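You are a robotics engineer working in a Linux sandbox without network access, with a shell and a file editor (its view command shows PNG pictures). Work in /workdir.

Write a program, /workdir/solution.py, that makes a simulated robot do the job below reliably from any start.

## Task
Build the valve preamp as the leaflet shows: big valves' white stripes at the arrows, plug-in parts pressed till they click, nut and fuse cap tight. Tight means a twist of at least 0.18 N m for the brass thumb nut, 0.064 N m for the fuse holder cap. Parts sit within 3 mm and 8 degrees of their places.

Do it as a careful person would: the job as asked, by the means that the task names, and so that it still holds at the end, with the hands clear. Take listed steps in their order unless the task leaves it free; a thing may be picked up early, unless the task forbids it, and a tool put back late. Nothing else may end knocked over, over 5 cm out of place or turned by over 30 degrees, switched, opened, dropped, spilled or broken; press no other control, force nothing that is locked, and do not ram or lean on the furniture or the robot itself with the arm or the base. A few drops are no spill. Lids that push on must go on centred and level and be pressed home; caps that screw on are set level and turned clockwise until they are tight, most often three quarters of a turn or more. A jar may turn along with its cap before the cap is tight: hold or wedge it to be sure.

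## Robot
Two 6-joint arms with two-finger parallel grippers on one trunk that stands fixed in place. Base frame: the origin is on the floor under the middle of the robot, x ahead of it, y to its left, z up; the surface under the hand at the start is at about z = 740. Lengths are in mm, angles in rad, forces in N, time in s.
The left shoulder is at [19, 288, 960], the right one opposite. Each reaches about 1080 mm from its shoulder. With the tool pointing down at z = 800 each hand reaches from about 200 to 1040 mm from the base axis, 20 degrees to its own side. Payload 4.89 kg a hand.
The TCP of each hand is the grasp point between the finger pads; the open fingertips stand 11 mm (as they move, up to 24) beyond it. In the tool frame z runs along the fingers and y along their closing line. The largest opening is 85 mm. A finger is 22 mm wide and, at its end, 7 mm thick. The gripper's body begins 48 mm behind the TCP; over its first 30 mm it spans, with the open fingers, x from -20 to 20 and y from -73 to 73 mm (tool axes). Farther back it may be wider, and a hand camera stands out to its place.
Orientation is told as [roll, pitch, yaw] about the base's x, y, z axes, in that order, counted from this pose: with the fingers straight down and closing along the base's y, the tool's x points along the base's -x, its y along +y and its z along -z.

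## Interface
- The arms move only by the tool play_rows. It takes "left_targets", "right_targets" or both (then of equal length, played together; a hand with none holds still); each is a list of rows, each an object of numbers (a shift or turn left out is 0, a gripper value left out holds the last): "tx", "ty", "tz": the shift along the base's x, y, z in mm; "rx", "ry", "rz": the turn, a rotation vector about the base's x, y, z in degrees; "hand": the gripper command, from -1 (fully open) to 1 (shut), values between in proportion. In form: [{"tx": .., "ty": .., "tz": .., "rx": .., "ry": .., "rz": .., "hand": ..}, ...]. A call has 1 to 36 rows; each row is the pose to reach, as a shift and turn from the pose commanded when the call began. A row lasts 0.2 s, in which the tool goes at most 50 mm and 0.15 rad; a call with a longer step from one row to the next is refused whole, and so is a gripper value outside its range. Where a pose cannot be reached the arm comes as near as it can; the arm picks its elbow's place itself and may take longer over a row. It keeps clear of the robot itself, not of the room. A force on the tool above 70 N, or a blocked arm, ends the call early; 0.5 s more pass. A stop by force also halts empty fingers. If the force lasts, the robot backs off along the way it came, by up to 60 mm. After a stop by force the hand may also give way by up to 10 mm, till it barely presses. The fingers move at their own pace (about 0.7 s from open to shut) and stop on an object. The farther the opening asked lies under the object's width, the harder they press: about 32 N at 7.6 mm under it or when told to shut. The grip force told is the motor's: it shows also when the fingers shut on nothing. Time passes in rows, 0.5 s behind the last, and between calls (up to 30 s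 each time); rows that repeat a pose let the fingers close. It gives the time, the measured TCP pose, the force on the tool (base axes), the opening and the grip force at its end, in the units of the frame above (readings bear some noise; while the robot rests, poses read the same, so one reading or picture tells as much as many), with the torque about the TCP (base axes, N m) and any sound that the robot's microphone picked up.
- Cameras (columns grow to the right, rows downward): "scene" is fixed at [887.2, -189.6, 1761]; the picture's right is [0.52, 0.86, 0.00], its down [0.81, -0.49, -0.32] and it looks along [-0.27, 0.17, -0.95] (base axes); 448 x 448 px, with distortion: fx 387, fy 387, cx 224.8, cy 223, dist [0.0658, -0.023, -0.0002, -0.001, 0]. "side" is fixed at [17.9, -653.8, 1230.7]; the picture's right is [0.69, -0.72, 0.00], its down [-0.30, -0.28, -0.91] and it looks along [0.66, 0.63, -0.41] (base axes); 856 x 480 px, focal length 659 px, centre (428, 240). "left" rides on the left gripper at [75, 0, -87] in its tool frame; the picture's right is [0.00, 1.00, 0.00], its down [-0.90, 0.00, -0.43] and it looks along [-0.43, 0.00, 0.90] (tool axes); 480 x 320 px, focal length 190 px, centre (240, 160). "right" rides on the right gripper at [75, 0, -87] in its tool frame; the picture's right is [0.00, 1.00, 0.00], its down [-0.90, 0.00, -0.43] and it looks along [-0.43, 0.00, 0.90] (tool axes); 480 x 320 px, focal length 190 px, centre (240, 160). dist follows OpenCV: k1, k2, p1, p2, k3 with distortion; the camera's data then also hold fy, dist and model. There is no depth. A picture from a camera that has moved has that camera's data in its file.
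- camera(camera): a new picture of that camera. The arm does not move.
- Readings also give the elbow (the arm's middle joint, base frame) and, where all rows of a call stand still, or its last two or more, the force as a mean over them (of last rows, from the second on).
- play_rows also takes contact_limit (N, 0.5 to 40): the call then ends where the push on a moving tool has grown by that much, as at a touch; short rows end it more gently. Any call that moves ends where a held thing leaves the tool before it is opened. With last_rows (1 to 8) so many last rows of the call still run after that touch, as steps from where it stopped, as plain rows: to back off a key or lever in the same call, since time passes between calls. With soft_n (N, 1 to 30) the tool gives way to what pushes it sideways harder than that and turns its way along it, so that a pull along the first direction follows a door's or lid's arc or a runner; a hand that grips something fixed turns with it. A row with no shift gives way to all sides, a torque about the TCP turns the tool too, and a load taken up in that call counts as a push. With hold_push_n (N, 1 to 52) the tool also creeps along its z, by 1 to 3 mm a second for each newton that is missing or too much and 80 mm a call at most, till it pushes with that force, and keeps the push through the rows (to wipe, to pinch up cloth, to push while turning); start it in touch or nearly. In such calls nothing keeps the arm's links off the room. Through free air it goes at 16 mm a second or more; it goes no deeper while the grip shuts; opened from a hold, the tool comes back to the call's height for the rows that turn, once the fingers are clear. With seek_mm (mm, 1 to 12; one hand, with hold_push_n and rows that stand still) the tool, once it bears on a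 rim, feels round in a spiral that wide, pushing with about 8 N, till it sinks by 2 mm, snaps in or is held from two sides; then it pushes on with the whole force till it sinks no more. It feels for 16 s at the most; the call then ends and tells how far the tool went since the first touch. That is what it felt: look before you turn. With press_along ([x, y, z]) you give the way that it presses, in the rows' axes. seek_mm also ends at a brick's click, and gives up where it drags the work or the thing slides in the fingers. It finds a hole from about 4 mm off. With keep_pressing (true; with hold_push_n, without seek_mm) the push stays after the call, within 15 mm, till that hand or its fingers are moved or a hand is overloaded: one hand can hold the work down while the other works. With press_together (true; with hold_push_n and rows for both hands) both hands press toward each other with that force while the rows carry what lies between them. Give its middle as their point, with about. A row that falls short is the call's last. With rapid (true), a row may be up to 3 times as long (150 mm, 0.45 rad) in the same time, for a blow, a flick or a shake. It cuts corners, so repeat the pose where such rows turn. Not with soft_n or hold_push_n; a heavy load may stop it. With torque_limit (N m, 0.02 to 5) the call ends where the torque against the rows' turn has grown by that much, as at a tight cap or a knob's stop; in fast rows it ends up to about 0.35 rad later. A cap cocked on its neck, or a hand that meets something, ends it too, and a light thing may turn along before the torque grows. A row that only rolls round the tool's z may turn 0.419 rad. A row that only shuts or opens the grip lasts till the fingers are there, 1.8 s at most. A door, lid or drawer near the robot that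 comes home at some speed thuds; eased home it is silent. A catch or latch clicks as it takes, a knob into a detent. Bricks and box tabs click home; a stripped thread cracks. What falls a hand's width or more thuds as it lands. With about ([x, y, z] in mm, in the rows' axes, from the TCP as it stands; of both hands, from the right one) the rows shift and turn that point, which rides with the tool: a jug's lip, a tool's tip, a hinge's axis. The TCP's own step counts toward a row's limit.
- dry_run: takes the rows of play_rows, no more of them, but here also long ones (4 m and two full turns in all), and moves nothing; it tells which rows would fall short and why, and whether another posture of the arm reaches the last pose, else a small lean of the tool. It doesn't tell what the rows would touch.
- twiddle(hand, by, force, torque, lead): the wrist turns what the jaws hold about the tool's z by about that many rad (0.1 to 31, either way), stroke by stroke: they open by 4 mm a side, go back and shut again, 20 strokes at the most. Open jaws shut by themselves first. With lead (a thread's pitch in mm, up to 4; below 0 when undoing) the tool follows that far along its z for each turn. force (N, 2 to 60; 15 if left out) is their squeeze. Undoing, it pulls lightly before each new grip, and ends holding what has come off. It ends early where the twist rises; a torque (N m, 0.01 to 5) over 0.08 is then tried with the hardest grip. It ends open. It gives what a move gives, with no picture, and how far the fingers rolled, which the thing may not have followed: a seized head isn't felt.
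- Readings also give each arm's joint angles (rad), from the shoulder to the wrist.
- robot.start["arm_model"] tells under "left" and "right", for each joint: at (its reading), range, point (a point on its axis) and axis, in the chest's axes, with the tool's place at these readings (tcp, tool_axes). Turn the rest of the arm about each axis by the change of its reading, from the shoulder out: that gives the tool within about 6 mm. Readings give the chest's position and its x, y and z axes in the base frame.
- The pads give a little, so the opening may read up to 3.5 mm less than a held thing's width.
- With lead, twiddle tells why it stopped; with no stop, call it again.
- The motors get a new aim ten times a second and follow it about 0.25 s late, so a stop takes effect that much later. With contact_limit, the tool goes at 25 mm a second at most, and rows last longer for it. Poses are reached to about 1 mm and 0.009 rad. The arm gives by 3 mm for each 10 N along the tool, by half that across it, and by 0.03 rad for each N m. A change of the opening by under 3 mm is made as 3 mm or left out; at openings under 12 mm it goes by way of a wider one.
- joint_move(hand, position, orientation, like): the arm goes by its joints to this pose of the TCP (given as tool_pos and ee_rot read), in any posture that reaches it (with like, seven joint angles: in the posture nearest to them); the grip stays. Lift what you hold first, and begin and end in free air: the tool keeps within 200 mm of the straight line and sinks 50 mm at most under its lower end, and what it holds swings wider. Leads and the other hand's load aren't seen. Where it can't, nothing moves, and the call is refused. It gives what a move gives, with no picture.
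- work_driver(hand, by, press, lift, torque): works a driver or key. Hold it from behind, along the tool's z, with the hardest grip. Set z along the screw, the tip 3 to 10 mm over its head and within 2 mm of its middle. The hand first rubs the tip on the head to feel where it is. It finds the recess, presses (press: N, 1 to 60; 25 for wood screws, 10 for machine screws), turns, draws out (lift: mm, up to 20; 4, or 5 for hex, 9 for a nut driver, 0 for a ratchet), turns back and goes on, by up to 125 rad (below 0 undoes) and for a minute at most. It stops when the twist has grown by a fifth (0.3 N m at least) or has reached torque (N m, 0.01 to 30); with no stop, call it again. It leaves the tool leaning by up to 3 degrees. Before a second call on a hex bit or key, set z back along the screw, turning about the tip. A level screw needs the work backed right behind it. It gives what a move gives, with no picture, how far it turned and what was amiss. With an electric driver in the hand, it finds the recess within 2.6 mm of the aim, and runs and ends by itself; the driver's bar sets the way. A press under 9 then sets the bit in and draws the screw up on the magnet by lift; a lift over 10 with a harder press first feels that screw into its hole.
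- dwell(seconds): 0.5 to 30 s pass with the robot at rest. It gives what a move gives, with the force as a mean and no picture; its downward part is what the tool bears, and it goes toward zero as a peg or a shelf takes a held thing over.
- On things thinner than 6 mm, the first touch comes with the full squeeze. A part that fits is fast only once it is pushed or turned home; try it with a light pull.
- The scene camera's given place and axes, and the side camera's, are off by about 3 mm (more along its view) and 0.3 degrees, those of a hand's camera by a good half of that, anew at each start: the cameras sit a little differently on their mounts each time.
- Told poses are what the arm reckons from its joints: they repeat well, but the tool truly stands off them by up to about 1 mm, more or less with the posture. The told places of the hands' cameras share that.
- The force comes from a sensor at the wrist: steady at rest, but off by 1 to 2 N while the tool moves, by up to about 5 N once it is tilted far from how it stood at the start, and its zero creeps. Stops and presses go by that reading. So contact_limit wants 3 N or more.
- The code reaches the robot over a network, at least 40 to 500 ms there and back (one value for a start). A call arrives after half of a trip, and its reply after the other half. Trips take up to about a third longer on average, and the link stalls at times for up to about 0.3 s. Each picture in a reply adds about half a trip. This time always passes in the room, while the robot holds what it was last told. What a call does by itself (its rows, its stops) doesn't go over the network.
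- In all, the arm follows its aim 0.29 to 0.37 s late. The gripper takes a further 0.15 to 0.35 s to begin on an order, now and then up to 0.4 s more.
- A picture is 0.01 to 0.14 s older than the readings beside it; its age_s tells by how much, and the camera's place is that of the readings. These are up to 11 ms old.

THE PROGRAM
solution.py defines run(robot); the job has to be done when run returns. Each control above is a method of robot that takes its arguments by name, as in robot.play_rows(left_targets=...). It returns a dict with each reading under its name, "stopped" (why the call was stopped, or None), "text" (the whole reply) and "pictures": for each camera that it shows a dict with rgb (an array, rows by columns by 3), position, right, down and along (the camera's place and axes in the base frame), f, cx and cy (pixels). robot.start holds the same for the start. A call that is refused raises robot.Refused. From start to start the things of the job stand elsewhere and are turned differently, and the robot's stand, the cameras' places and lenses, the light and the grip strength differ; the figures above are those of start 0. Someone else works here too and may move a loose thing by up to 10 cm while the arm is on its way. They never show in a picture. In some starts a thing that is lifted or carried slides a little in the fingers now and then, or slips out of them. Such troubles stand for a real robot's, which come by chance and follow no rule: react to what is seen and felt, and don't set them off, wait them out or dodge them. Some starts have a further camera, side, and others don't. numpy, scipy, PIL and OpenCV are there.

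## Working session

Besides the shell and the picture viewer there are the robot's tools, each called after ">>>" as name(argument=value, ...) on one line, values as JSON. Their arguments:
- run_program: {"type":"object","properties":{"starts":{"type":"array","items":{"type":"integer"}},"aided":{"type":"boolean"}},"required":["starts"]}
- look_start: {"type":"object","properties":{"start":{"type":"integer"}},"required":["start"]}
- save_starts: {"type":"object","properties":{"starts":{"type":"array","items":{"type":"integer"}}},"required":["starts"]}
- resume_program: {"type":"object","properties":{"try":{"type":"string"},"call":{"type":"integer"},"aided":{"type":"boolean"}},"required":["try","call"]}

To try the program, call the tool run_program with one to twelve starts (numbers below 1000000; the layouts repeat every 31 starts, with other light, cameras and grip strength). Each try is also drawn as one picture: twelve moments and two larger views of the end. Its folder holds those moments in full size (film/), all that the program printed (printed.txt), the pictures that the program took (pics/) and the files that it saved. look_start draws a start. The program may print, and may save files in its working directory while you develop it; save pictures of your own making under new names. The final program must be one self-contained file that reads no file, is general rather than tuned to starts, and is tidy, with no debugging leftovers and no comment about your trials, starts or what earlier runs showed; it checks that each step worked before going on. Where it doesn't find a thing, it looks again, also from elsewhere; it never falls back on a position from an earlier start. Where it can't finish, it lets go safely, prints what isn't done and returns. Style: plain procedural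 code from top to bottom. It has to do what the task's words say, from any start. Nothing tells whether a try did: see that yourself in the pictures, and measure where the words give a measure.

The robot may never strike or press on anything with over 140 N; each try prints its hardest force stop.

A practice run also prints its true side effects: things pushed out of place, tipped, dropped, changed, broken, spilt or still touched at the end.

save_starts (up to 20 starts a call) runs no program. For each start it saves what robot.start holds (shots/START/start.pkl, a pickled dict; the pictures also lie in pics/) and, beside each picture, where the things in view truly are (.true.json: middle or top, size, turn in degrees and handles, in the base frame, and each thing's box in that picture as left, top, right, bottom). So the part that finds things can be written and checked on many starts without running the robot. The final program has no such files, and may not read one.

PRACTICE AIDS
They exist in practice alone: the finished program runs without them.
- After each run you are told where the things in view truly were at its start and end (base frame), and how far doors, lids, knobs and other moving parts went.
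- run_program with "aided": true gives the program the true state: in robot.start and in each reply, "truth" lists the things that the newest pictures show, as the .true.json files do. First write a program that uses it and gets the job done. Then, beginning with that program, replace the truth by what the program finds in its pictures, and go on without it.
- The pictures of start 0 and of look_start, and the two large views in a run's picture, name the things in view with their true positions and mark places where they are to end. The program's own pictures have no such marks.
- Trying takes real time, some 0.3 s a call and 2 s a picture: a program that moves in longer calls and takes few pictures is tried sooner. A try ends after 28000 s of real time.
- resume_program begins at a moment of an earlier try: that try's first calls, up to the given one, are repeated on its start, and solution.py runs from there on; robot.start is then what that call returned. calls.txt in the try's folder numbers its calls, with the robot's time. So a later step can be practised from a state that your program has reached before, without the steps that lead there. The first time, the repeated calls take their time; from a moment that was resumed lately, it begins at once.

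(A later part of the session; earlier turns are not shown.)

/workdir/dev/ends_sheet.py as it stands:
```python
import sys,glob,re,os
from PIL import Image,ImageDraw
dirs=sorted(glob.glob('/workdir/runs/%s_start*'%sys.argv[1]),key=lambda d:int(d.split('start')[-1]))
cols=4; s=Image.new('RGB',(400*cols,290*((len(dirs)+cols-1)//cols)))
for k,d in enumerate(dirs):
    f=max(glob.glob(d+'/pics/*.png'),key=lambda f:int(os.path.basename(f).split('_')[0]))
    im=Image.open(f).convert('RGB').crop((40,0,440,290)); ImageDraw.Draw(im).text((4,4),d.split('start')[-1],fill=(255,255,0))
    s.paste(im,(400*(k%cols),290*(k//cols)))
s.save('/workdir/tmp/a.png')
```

View /workdir/tmp/a.png

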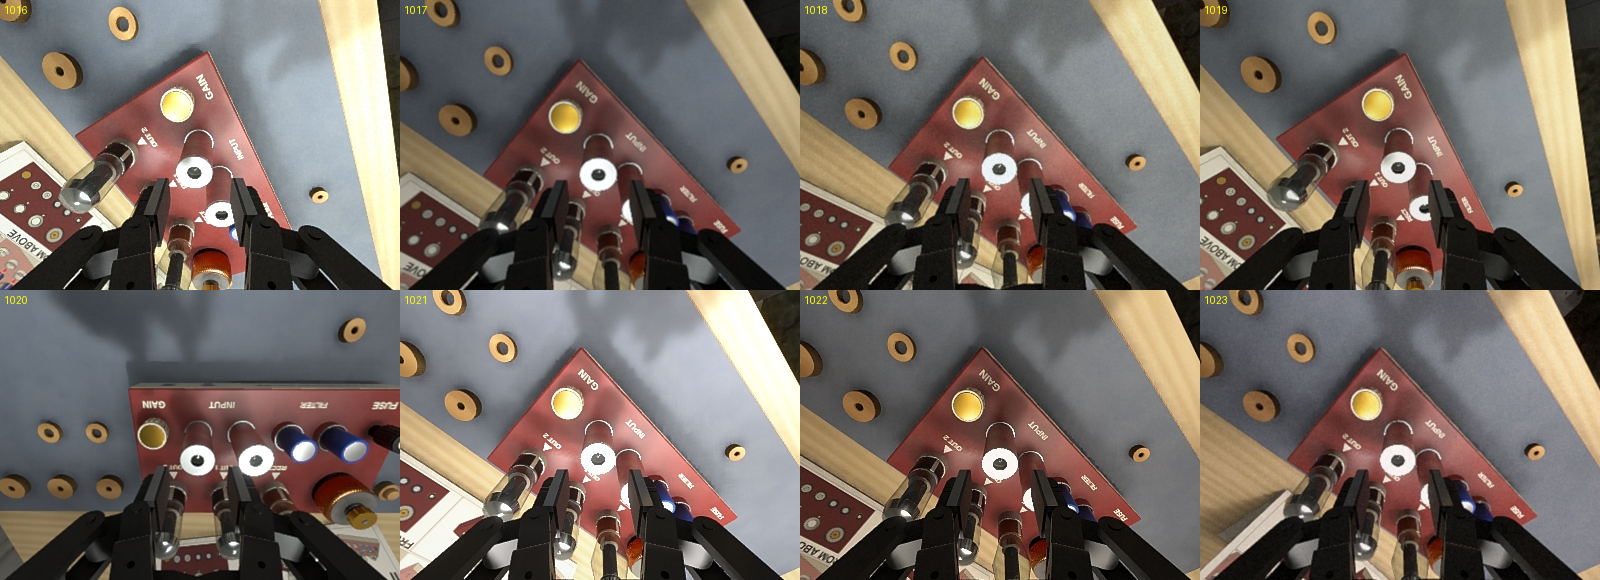

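>>> run_program(starts=[1024,1025,1026,1027,1028,1029,1030], aided=false)

```text
start 1024: the program ran to its end; ended at 1337 s after 799 calls; force stops 0; side effects: none; picture: runs/024_start1024/film.png
truly, at the start (base frame, mm): preamp chassis middle [465.0, -60.0, 800.0], turned -90.0 degrees; rubber transformer pad middle [540.0, 160.0, 763.0], turned -90.0 degrees; ring transformer middle [256.0, 241.0, 762.0], turned -60.0 degrees; steel clamp disc middle [540.0, 260.0, 764.0], turned -90.0 degrees; cartridge fuse middle [325.0, 30.0, 765.0], turned -90.0 degrees; brass thumb nut middle [475.0, 322.0, 755.0], turned 98.0 degrees; rectifier valve middle [529.0, -352.0, 779.0], turned -150.0 degrees; output valve middle [570.0, -278.0, 764.0], turned -5.0 degrees; output valve middle [577.0, -485.0, 763.0], turned -168.0 degrees; small input valve middle [496.0, -279.0, 777.0], turned -167.0 degrees; valve shield middle [370.0, -247.0, 780.0], turned 135.0 degrees; small input valve middle [394.0, -333.0, 777.0], turned -40.0 degrees; valve shield middle [286.0, -197.0, 780.0], turned -127.0 degrees; filter capacitor middle [635.0, 271.0, 752.0], turned 88.0 degrees; filter capacitor middle [340.0, 196.0, 771.0], turned -105.0 degrees; fuse holder cap middle [266.0, -39.0, 761.0], turned 21.0 degrees
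truly, at the end (base frame, mm): preamp chassis middle [465.0, -60.0, 800.0], turned -90.0 degrees; rubber transformer pad middle [509.0, 40.0, 799.0], turned -135.0 degrees; ring transformer middle [509.0, 41.0, 816.0], turned 152.0 degrees; steel clamp disc middle [508.0, 40.0, 834.0], turned -150.0 degrees; cartridge fuse middle [426.0, 59.0, 813.0], turned -130.0 degrees; brass thumb nut middle [508.0, 40.0, 843.0], turned 10.0 degrees; rectifier valve middle [510.0, -40.0, 850.0], turned -90.0 degrees; output valve middle [510.0, -168.0, 843.0], turned -90.0 degrees; output valve middle [510.0, -105.0, 843.0], turned -90.0 degrees; small input valve middle [430.0, -137.0, 827.0], turned -122.0 degrees; valve shield middle [430.0, -88.0, 828.0], turned -166.0 degrees; small input valve middle [430.0, -88.0, 827.0], turned 50.0 degrees; valve shield middle [430.0, -137.0, 828.0], turned -160.0 degrees; filter capacitor middle [430.0, -39.0, 819.0], turned -41.0 degrees; filter capacitor middle [430.0, 8.0, 819.0], turned -154.0 degrees; fuse holder cap middle [425.0, 60.0, 821.0], turned 91.0 degrees
the preamp is built

start 1025: the program ran to its end; ended at 1335 s after 818 calls; force stops 0; side effects: none; picture: runs/024_start1025/film.png
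truly, at the start (base frame, mm): preamp chassis middle [681.0, -40.0, 800.0], turned -135.0 degrees; rubber transformer pad middle [889.0, 63.0, 763.0], turned -135.0 degrees; ring transformer middle [887.0, 162.0, 764.0], turned 48.0 degrees; steel clamp disc middle [960.0, 134.0, 764.0], turned -135.0 degrees; cartridge fuse middle [645.0, 123.0, 765.0], turned -135.0 degrees; brass thumb nut middle [886.0, 260.0, 755.0], turned -167.0 degrees; rectifier valve middle [476.0, -272.0, 768.0], turned 149.0 degrees; output valve middle [541.0, -172.0, 764.0], turned -154.0 degrees; output valve middle [437.0, -371.0, 764.0], turned -146.0 degrees; small input valve middle [515.0, -178.0, 779.0], turned -135.0 degrees; valve shield middle [504.0, -336.0, 780.0], turned 140.0 degrees; small input valve middle [444.0, -173.0, 759.0], turned 21.0 degrees; valve shield middle [453.0, -31.0, 780.0], turned -177.0 degrees; filter capacitor middle [1006.0, 180.0, 771.0], turned 141.0 degrees; filter capacitor middle [772.0, 191.0, 771.0], turned 120.0 degrees; fuse holder cap middle [552.0, 66.0, 761.0], turned -126.0 degrees
truly, at the end (base frame, mm): preamp chassis middle [682.0, -40.0, 800.0], turned -135.0 degrees; rubber transformer pad middle [782.0, 1.0, 799.0], turned -150.0 degrees; ring transformer middle [782.0, 1.0, 816.0], turned 18.0 degrees; steel clamp disc middle [783.0, 1.0, 834.0], turned -156.0 degrees; cartridge fuse middle [738.0, 73.0, 813.0], turned -163.0 degrees; brass thumb nut middle [783.0, 1.0, 843.0], turned 130.0 degrees; rectifier valve middle [728.0, -57.0, 850.0], turned -135.0 degrees; output valve middle [637.0, -148.0, 843.0], turned -134.0 degrees; output valve middle [682.0, -103.0, 843.0], turned -134.0 degrees; small input valve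 middle [603.0, -70.0, 827.0], turned -105.0 degrees; valve shield middle [603.0, -70.0, 828.0], turned -178.0 degrees; small input valve middle [637.0, -35.0, 827.0], turned -1.0 degrees; valve shield middle [637.0, -35.0, 828.0], turned -147.0 degrees; filter capacitor middle [672.0, 0.0, 819.0], turned 165.0 degrees; filter capacitor middle [705.0, 33.0, 819.0], turned 90.0 degrees; fuse holder cap middle [738.0, 74.0, 821.0], turned -146.0 degrees
the preamp is built

start 1026: the program ran to its end; ended at 1516 s after 837 calls; force stops 0; side effects: none; picture: runs/024_start1026/film.png
truly, at the start (base frame, mm): preamp chassis middle [515.0, 40.0, 800.0], turned -90.0 degrees; rubber transformer pad middle [590.0, 260.0, 763.0], turned -90.0 degrees; ring transformer middle [310.0, 290.0, 763.0], turned -44.0 degrees; steel clamp disc middle [590.0, 360.0, 764.0], turned -90.0 degrees; cartridge fuse middle [375.0, 130.0, 765.0], turned -90.0 degrees; brass thumb nut middle [481.0, 283.0, 755.0], turned -75.0 degrees; rectifier valve middle [505.0, -329.0, 768.0], turned 86.0 degrees; output valve middle [630.0, -186.0, 764.0], turned -153.0 degrees; output valve middle [653.0, -351.0, 785.0], turned 174.0 degrees; small input valve middle [518.0, -189.0, 777.0], turned 79.0 degrees; valve shield middle [683.0, -279.0, 755.0], turned 97.0 degrees; small input valve middle [456.0, -291.0, 777.0], turned -33.0 degrees; valve shield middle [411.0, -362.0, 780.0], turned -13.0 degrees; filter capacitor middle [366.0, 388.0, 771.0], turned -67.0 degrees; filter capacitor middle [369.0, 162.0, 771.0], turned -6.0 degrees; fuse holder cap middle [299.0, 60.0, 751.0], turned -95.0 degrees
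truly, at the end (base frame, mm): preamp chassis middle [515.0, 40.0, 800.0], turned -90.0 degrees; rubber transformer pad middle [557.0, 140.0, 799.0], turned -135.0 degrees; ring transformer middle [558.0, 140.0, 816.0], turned -164.0 degrees; steel clamp disc middle [557.0, 140.0, 834.0], turned -133.0 degrees; cartridge fuse middle [474.0, 160.0, 813.0], turned 165.0 degrees; brass thumb nut middle [558.0, 140.0, 843.0], turned -165.0 degrees; rectifier valve middle [560.0, 60.0, 850.0], turned -90.0 degrees; output valve middle [560.0, -68.0, 843.0], turned -89.0 degrees; output valve middle [560.0, -5.0, 843.0], turned -91.0 degrees; small input valve middle [480.0, -37.0, 827.0], turned 124.0 degrees; valve shield middle [480.0, -37.0, 828.0], turned -75.0 degrees; small input valve middle [480.0, 12.0, 827.0], turned 42.0 degrees; valve shield middle [480.0, 12.0, 828.0], turned 74.0 degrees; filter capacitor middle [480.0, 108.0, 819.0], turned -66.0 degrees; filter capacitor middle [480.0, 61.0, 819.0], turned -96.0 degrees; fuse holder cap middle [475.0, 160.0, 821.0], turned -115.0 degrees
the preamp is built

start 1027: the program ran to its end; ended at 1444 s after 812 calls; force stops 0; side effects: none; picture: runs/024_start1027/film.png
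truly, at the start (base frame, mm): preamp chassis middle [567.0, 88.0, 800.0], turned -91.0 degrees; rubber transformer pad middle [644.0, 307.0, 763.0], turned -91.0 degrees; ring transformer middle [356.0, 122.0, 762.0], turned -15.0 degrees; steel clamp disc middle [646.0, 407.0, 764.0], turned -91.0 degrees; cartridge fuse middle [428.0, 179.0, 765.0], turned -91.0 degrees; brass thumb nut middle [464.0, 367.0, 755.0], turned -118.0 degrees; rectifier valve middle [669.0, -131.0, 768.0], turned 162.0 degrees; output valve middle [723.0, -60.0, 755.0], turned 149.0 degrees; output valve middle [667.0, -291.0, 764.0], turned -24.0 degrees; small input valve middle [599.0, -100.0, 777.0], turned -150.0 degrees; valve shield middle [561.0, -287.0, 780.0], turned -87.0 degrees; small input valve middle [493.0, -176.0, 777.0], turned 34.0 degrees; valve shield middle [415.0, -120.0, 780.0], turned -131.0 degrees; filter capacitor middle [734.0, 180.0, 752.0], turned 90.0 degrees; filter capacitor middle [441.0, 235.0, 771.0], turned 137.0 degrees; fuse holder cap middle [427.0, 99.0, 761.0], turned -91.0 degrees
truly, at the end (base frame, mm): preamp chassis middle [567.0, 87.0, 800.0], turned -91.0 degrees; rubber transformer pad middle [611.0, 186.0, 799.0], turned -137.0 degrees; ring transformer middle [612.0, 186.0, 816.0], turned -48.0 degrees; steel clamp disc middle [611.0, 187.0, 834.0], turned -135.0 degrees; cartridge fuse middle [529.0, 208.0, 813.0], turned -121.0 degrees; brass thumb nut middle [611.0, 186.0, 843.0], turned 160.0 degrees; rectifier valve middle [612.0, 106.0, 850.0], turned -91.0 degrees; output valve middle [612.0, 41.0, 843.0], turned -90.0 degrees; output valve middle [611.0, -22.0, 843.0], turned -91.0 degrees; small input valve middle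 [531.0, 10.0, 827.0], turned -76.0 degrees; valve shield middle [531.0, 10.0, 828.0], turned 1.0 degrees; small input valve middle [532.0, 59.0, 827.0], turned 92.0 degrees; valve shield middle [532.0, 59.0, 828.0], turned -63.0 degrees; filter capacitor middle [532.0, 108.0, 819.0], turned -19.0 degrees; filter capacitor middle [533.0, 155.0, 819.0], turned 88.0 degrees; fuse holder cap middle [529.0, 207.0, 821.0], turned -134.0 degrees
the preamp is built

start 1028: the program ran to its end; ended at 1269 s after 818 calls; force stops 0; side effects: none; picture: runs/024_start1028/film.png
truly, at the start (base frame, mm): preamp chassis middle [469.0, -59.0, 800.0], turned -91.0 degrees; rubber transformer pad middle [546.0, 160.0, 763.0], turned -91.0 degrees; ring transformer middle [363.0, 186.0, 764.0], turned 109.0 degrees; steel clamp disc middle [547.0, 260.0, 764.0], turned -91.0 degrees; cartridge fuse middle [330.0, 32.0, 765.0], turned -91.0 degrees; brass thumb nut middle [485.0, 239.0, 755.0], turned -46.0 degrees; rectifier valve middle [542.0, -387.0, 768.0], turned -94.0 degrees; output valve middle [537.0, -274.0, 795.0], turned -121.0 degrees; output valve middle [468.0, -420.0, 764.0], turned 165.0 degrees; small input valve middle [414.0, -245.0, 777.0], turned 161.0 degrees; valve shield middle [635.0, -429.0, 755.0], turned -87.0 degrees; small input valve middle [352.0, -375.0, 777.0], turned 110.0 degrees; valve shield middle [629.0, -282.0, 754.0], turned 89.0 degrees; filter capacitor middle [283.0, 131.0, 771.0], turned 149.0 degrees; filter capacitor middle [536.0, 351.0, 771.0], turned 61.0 degrees; fuse holder cap middle [274.0, -41.0, 761.0], turned 26.0 degrees
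truly, at the end (base frame, mm): preamp chassis middle [469.0, -58.0, 800.0], turned -90.0 degrees; rubber transformer pad middle [513.0, 41.0, 799.0], turned -138.0 degrees; ring transformer middle [513.0, 41.0, 816.0], turned 49.0 degrees; steel clamp disc middle [513.0, 41.0, 834.0], turned -150.0 degrees; cartridge fuse middle [430.0, 62.0, 813.0], turned -122.0 degrees; brass thumb nut middle [513.0, 41.0, 843.0], turned -131.0 degrees; rectifier valve middle [515.0, -39.0, 850.0], turned -91.0 degrees; output valve middle [513.0, -167.0, 843.0], turned -90.0 degrees; output valve middle [514.0, -104.0, 843.0], turned -90.0 degrees; small input valve middle [434.0, -86.0, 827.0], turned -154.0 degrees; valve shield middle [434.0, -86.0, 828.0], turned 61.0 degrees; small input valve middle [434.0, -135.0, 827.0], turned 109.0 degrees; valve shield middle [434.0, -135.0, 828.0], turned 165.0 degrees; filter capacitor middle [435.0, 10.0, 819.0], turned 89.0 degrees; filter capacitor middle [435.0, -37.0, 819.0], turned -28.0 degrees; fuse holder cap middle [430.0, 62.0, 821.0], turned 94.0 degrees
the preamp is built

start 1029: the program ran to its end; ended at 1367 s after 785 calls; force stops 0; side effects: none; picture: runs/024_start1029/film.png
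truly, at the start (base frame, mm): preamp chassis middle [461.0, 6.0, 800.0], turned -90.0 degrees; rubber transformer pad middle [538.0, 226.0, 763.0], turned -90.0 degrees; ring transformer middle [290.0, 316.0, 764.0], turned 162.0 degrees; steel clamp disc middle [538.0, 326.0, 764.0], turned -90.0 degrees; cartridge fuse middle [322.0, 97.0, 765.0], turned -90.0 degrees; brass thumb nut middle [377.0, 300.0, 755.0], turned -94.0 degrees; rectifier valve middle [614.0, -278.0, 762.0], turned -122.0 degrees; output valve middle [479.0, -216.0, 764.0], turned 19.0 degrees; output valve middle [582.0, -354.0, 764.0], turned 58.0 degrees; small input valve middle [392.0, -214.0, 777.0], turned -21.0 degrees; valve shield middle [549.0, -411.0, 780.0], turned -103.0 degrees; small input valve middle [435.0, -249.0, 777.0], turned -113.0 degrees; valve shield middle [457.0, -401.0, 780.0], turned -121.0 degrees; filter capacitor middle [265.0, 245.0, 771.0], turned -102.0 degrees; filter capacitor middle [335.0, 55.0, 771.0], turned -30.0 degrees; fuse holder cap middle [281.0, 50.0, 761.0], turned -73.0 degrees
truly, at the end (base frame, mm): preamp chassis middle [461.0, 7.0, 800.0], turned -90.0 degrees; rubber transformer pad middle [504.0, 107.0, 799.0], turned -134.0 degrees; ring transformer middle [505.0, 107.0, 816.0], turned 162.0 degrees; steel clamp disc middle [505.0, 106.0, 834.0], turned -131.0 degrees; cartridge fuse middle [421.0, 127.0, 813.0], turned -120.0 degrees; brass thumb nut middle [504.0, 107.0, 843.0], turned 152.0 degrees; rectifier valve middle [506.0, 27.0, 850.0], turned -90.0 degrees; output valve middle [505.0, -38.0, 843.0], turned -90.0 degrees; output valve middle [505.0, -101.0, 843.0], turned -90.0 degrees; small input valve middle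 [425.0, -21.0, 827.0], turned 55.0 degrees; valve shield middle [425.0, -70.0, 828.0], turned -31.0 degrees; small input valve middle [425.0, -70.0, 827.0], turned -52.0 degrees; valve shield middle [425.0, -21.0, 828.0], turned -31.0 degrees; filter capacitor middle [426.0, 28.0, 819.0], turned -148.0 degrees; filter capacitor middle [426.0, 75.0, 819.0], turned -75.0 degrees; fuse holder cap middle [422.0, 128.0, 821.0], turned -110.0 degrees
the preamp is built

start 1030: the program ran to its end; ended at 1297 s after 786 calls; force stops 0; side effects: none; picture: runs/024_start1030/film.png
truly, at the start (base frame, mm): preamp chassis middle [567.0, 35.0, 800.0], turned -91.0 degrees; rubber transformer pad middle [646.0, 253.0, 763.0], turned -91.0 degrees; ring transformer middle [373.0, 80.0, 764.0], turned 1.0 degrees; steel clamp disc middle [648.0, 353.0, 764.0], turned -91.0 degrees; cartridge fuse middle [429.0, 127.0, 765.0], turned -91.0 degrees; brass thumb nut middle [487.0, 313.0, 755.0], turned 85.0 degrees; rectifier valve middle [724.0, -270.0, 760.0], turned 143.0 degrees; output valve middle [633.0, -182.0, 795.0], turned -121.0 degrees; output valve middle [734.0, -365.0, 755.0], turned 35.0 degrees; small input valve middle [526.0, -198.0, 777.0], turned -69.0 degrees; valve shield middle [448.0, -153.0, 780.0], turned -55.0 degrees; small input valve middle [588.0, -255.0, 777.0], turned 168.0 degrees; valve shield middle [403.0, -78.0, 780.0], turned -40.0 degrees; filter capacitor middle [436.0, 396.0, 771.0], turned -109.0 degrees; filter capacitor middle [425.0, 328.0, 771.0], turned 92.0 degrees; fuse holder cap middle [339.0, 23.0, 751.0], turned -91.0 degrees
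truly, at the end (base frame, mm): preamp chassis middle [567.0, 35.0, 800.0], turned -91.0 degrees; rubber transformer pad middle [612.0, 134.0, 799.0], turned -123.0 degrees; ring transformer middle [612.0, 134.0, 816.0], turned -31.0 degrees; steel clamp disc middle [612.0, 135.0, 834.0], turned -136.0 degrees; cartridge fuse middle [529.0, 156.0, 813.0], turned -122.0 degrees; brass thumb nut middle [612.0, 134.0, 843.0], turned 15.0 degrees; rectifier valve middle [613.0, 54.0, 850.0], turned -91.0 degrees; output valve middle [610.0, -74.0, 843.0], turned -92.0 degrees; output valve middle [612.0, -11.0, 843.0], turned -91.0 degrees; small input valve middle [531.0, -42.0, 827.0], turned -16.0 degrees; valve shield middle [531.0, -42.0, 828.0], turned -1.0 degrees; small input valve middle [532.0, 7.0, 827.0], turned -119.0 degrees; valve shield middle [532.0, 7.0, 828.0], turned 28.0 degrees; filter capacitor middle [533.0, 56.0, 819.0], turned 151.0 degrees; filter capacitor middle [533.0, 103.0, 819.0], turned 41.0 degrees; fuse holder cap middle [529.0, 156.0, 821.0], turned 31.0 degrees
the preamp is built
```

```bash
cd /workdir; python3 dev/ends_sheet.py 024; for d in runs/02[1-4]_*; do cmp -s $d/solution.py solution.py || echo differs $d; done; grep -n -i -E 'open\(|pickle|truth|debug|TODO|layout|trial|start[0-9]' solution.py; grep -c '' solution.py
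```

```text
83:        trials = best + np.vstack([0 * spread, spread * cell.dice.normal(size=(count, len(best)))])
84:        leaders = trials[np.argsort(-score(trials))[:count // 8]]
745:    def score(trials):
746:        spots = np.array([placed(pose_of(numbers), points) for numbers in trials])
1847
```

View /workdir/tmp/a.png

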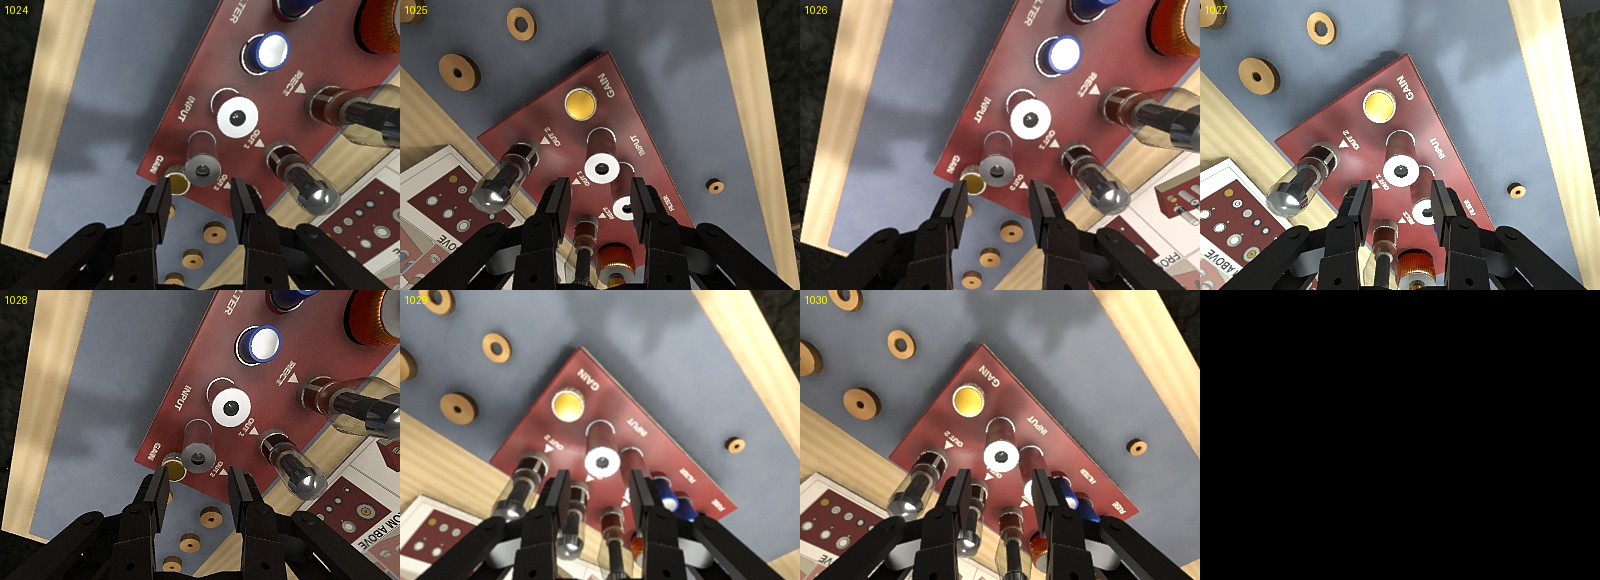

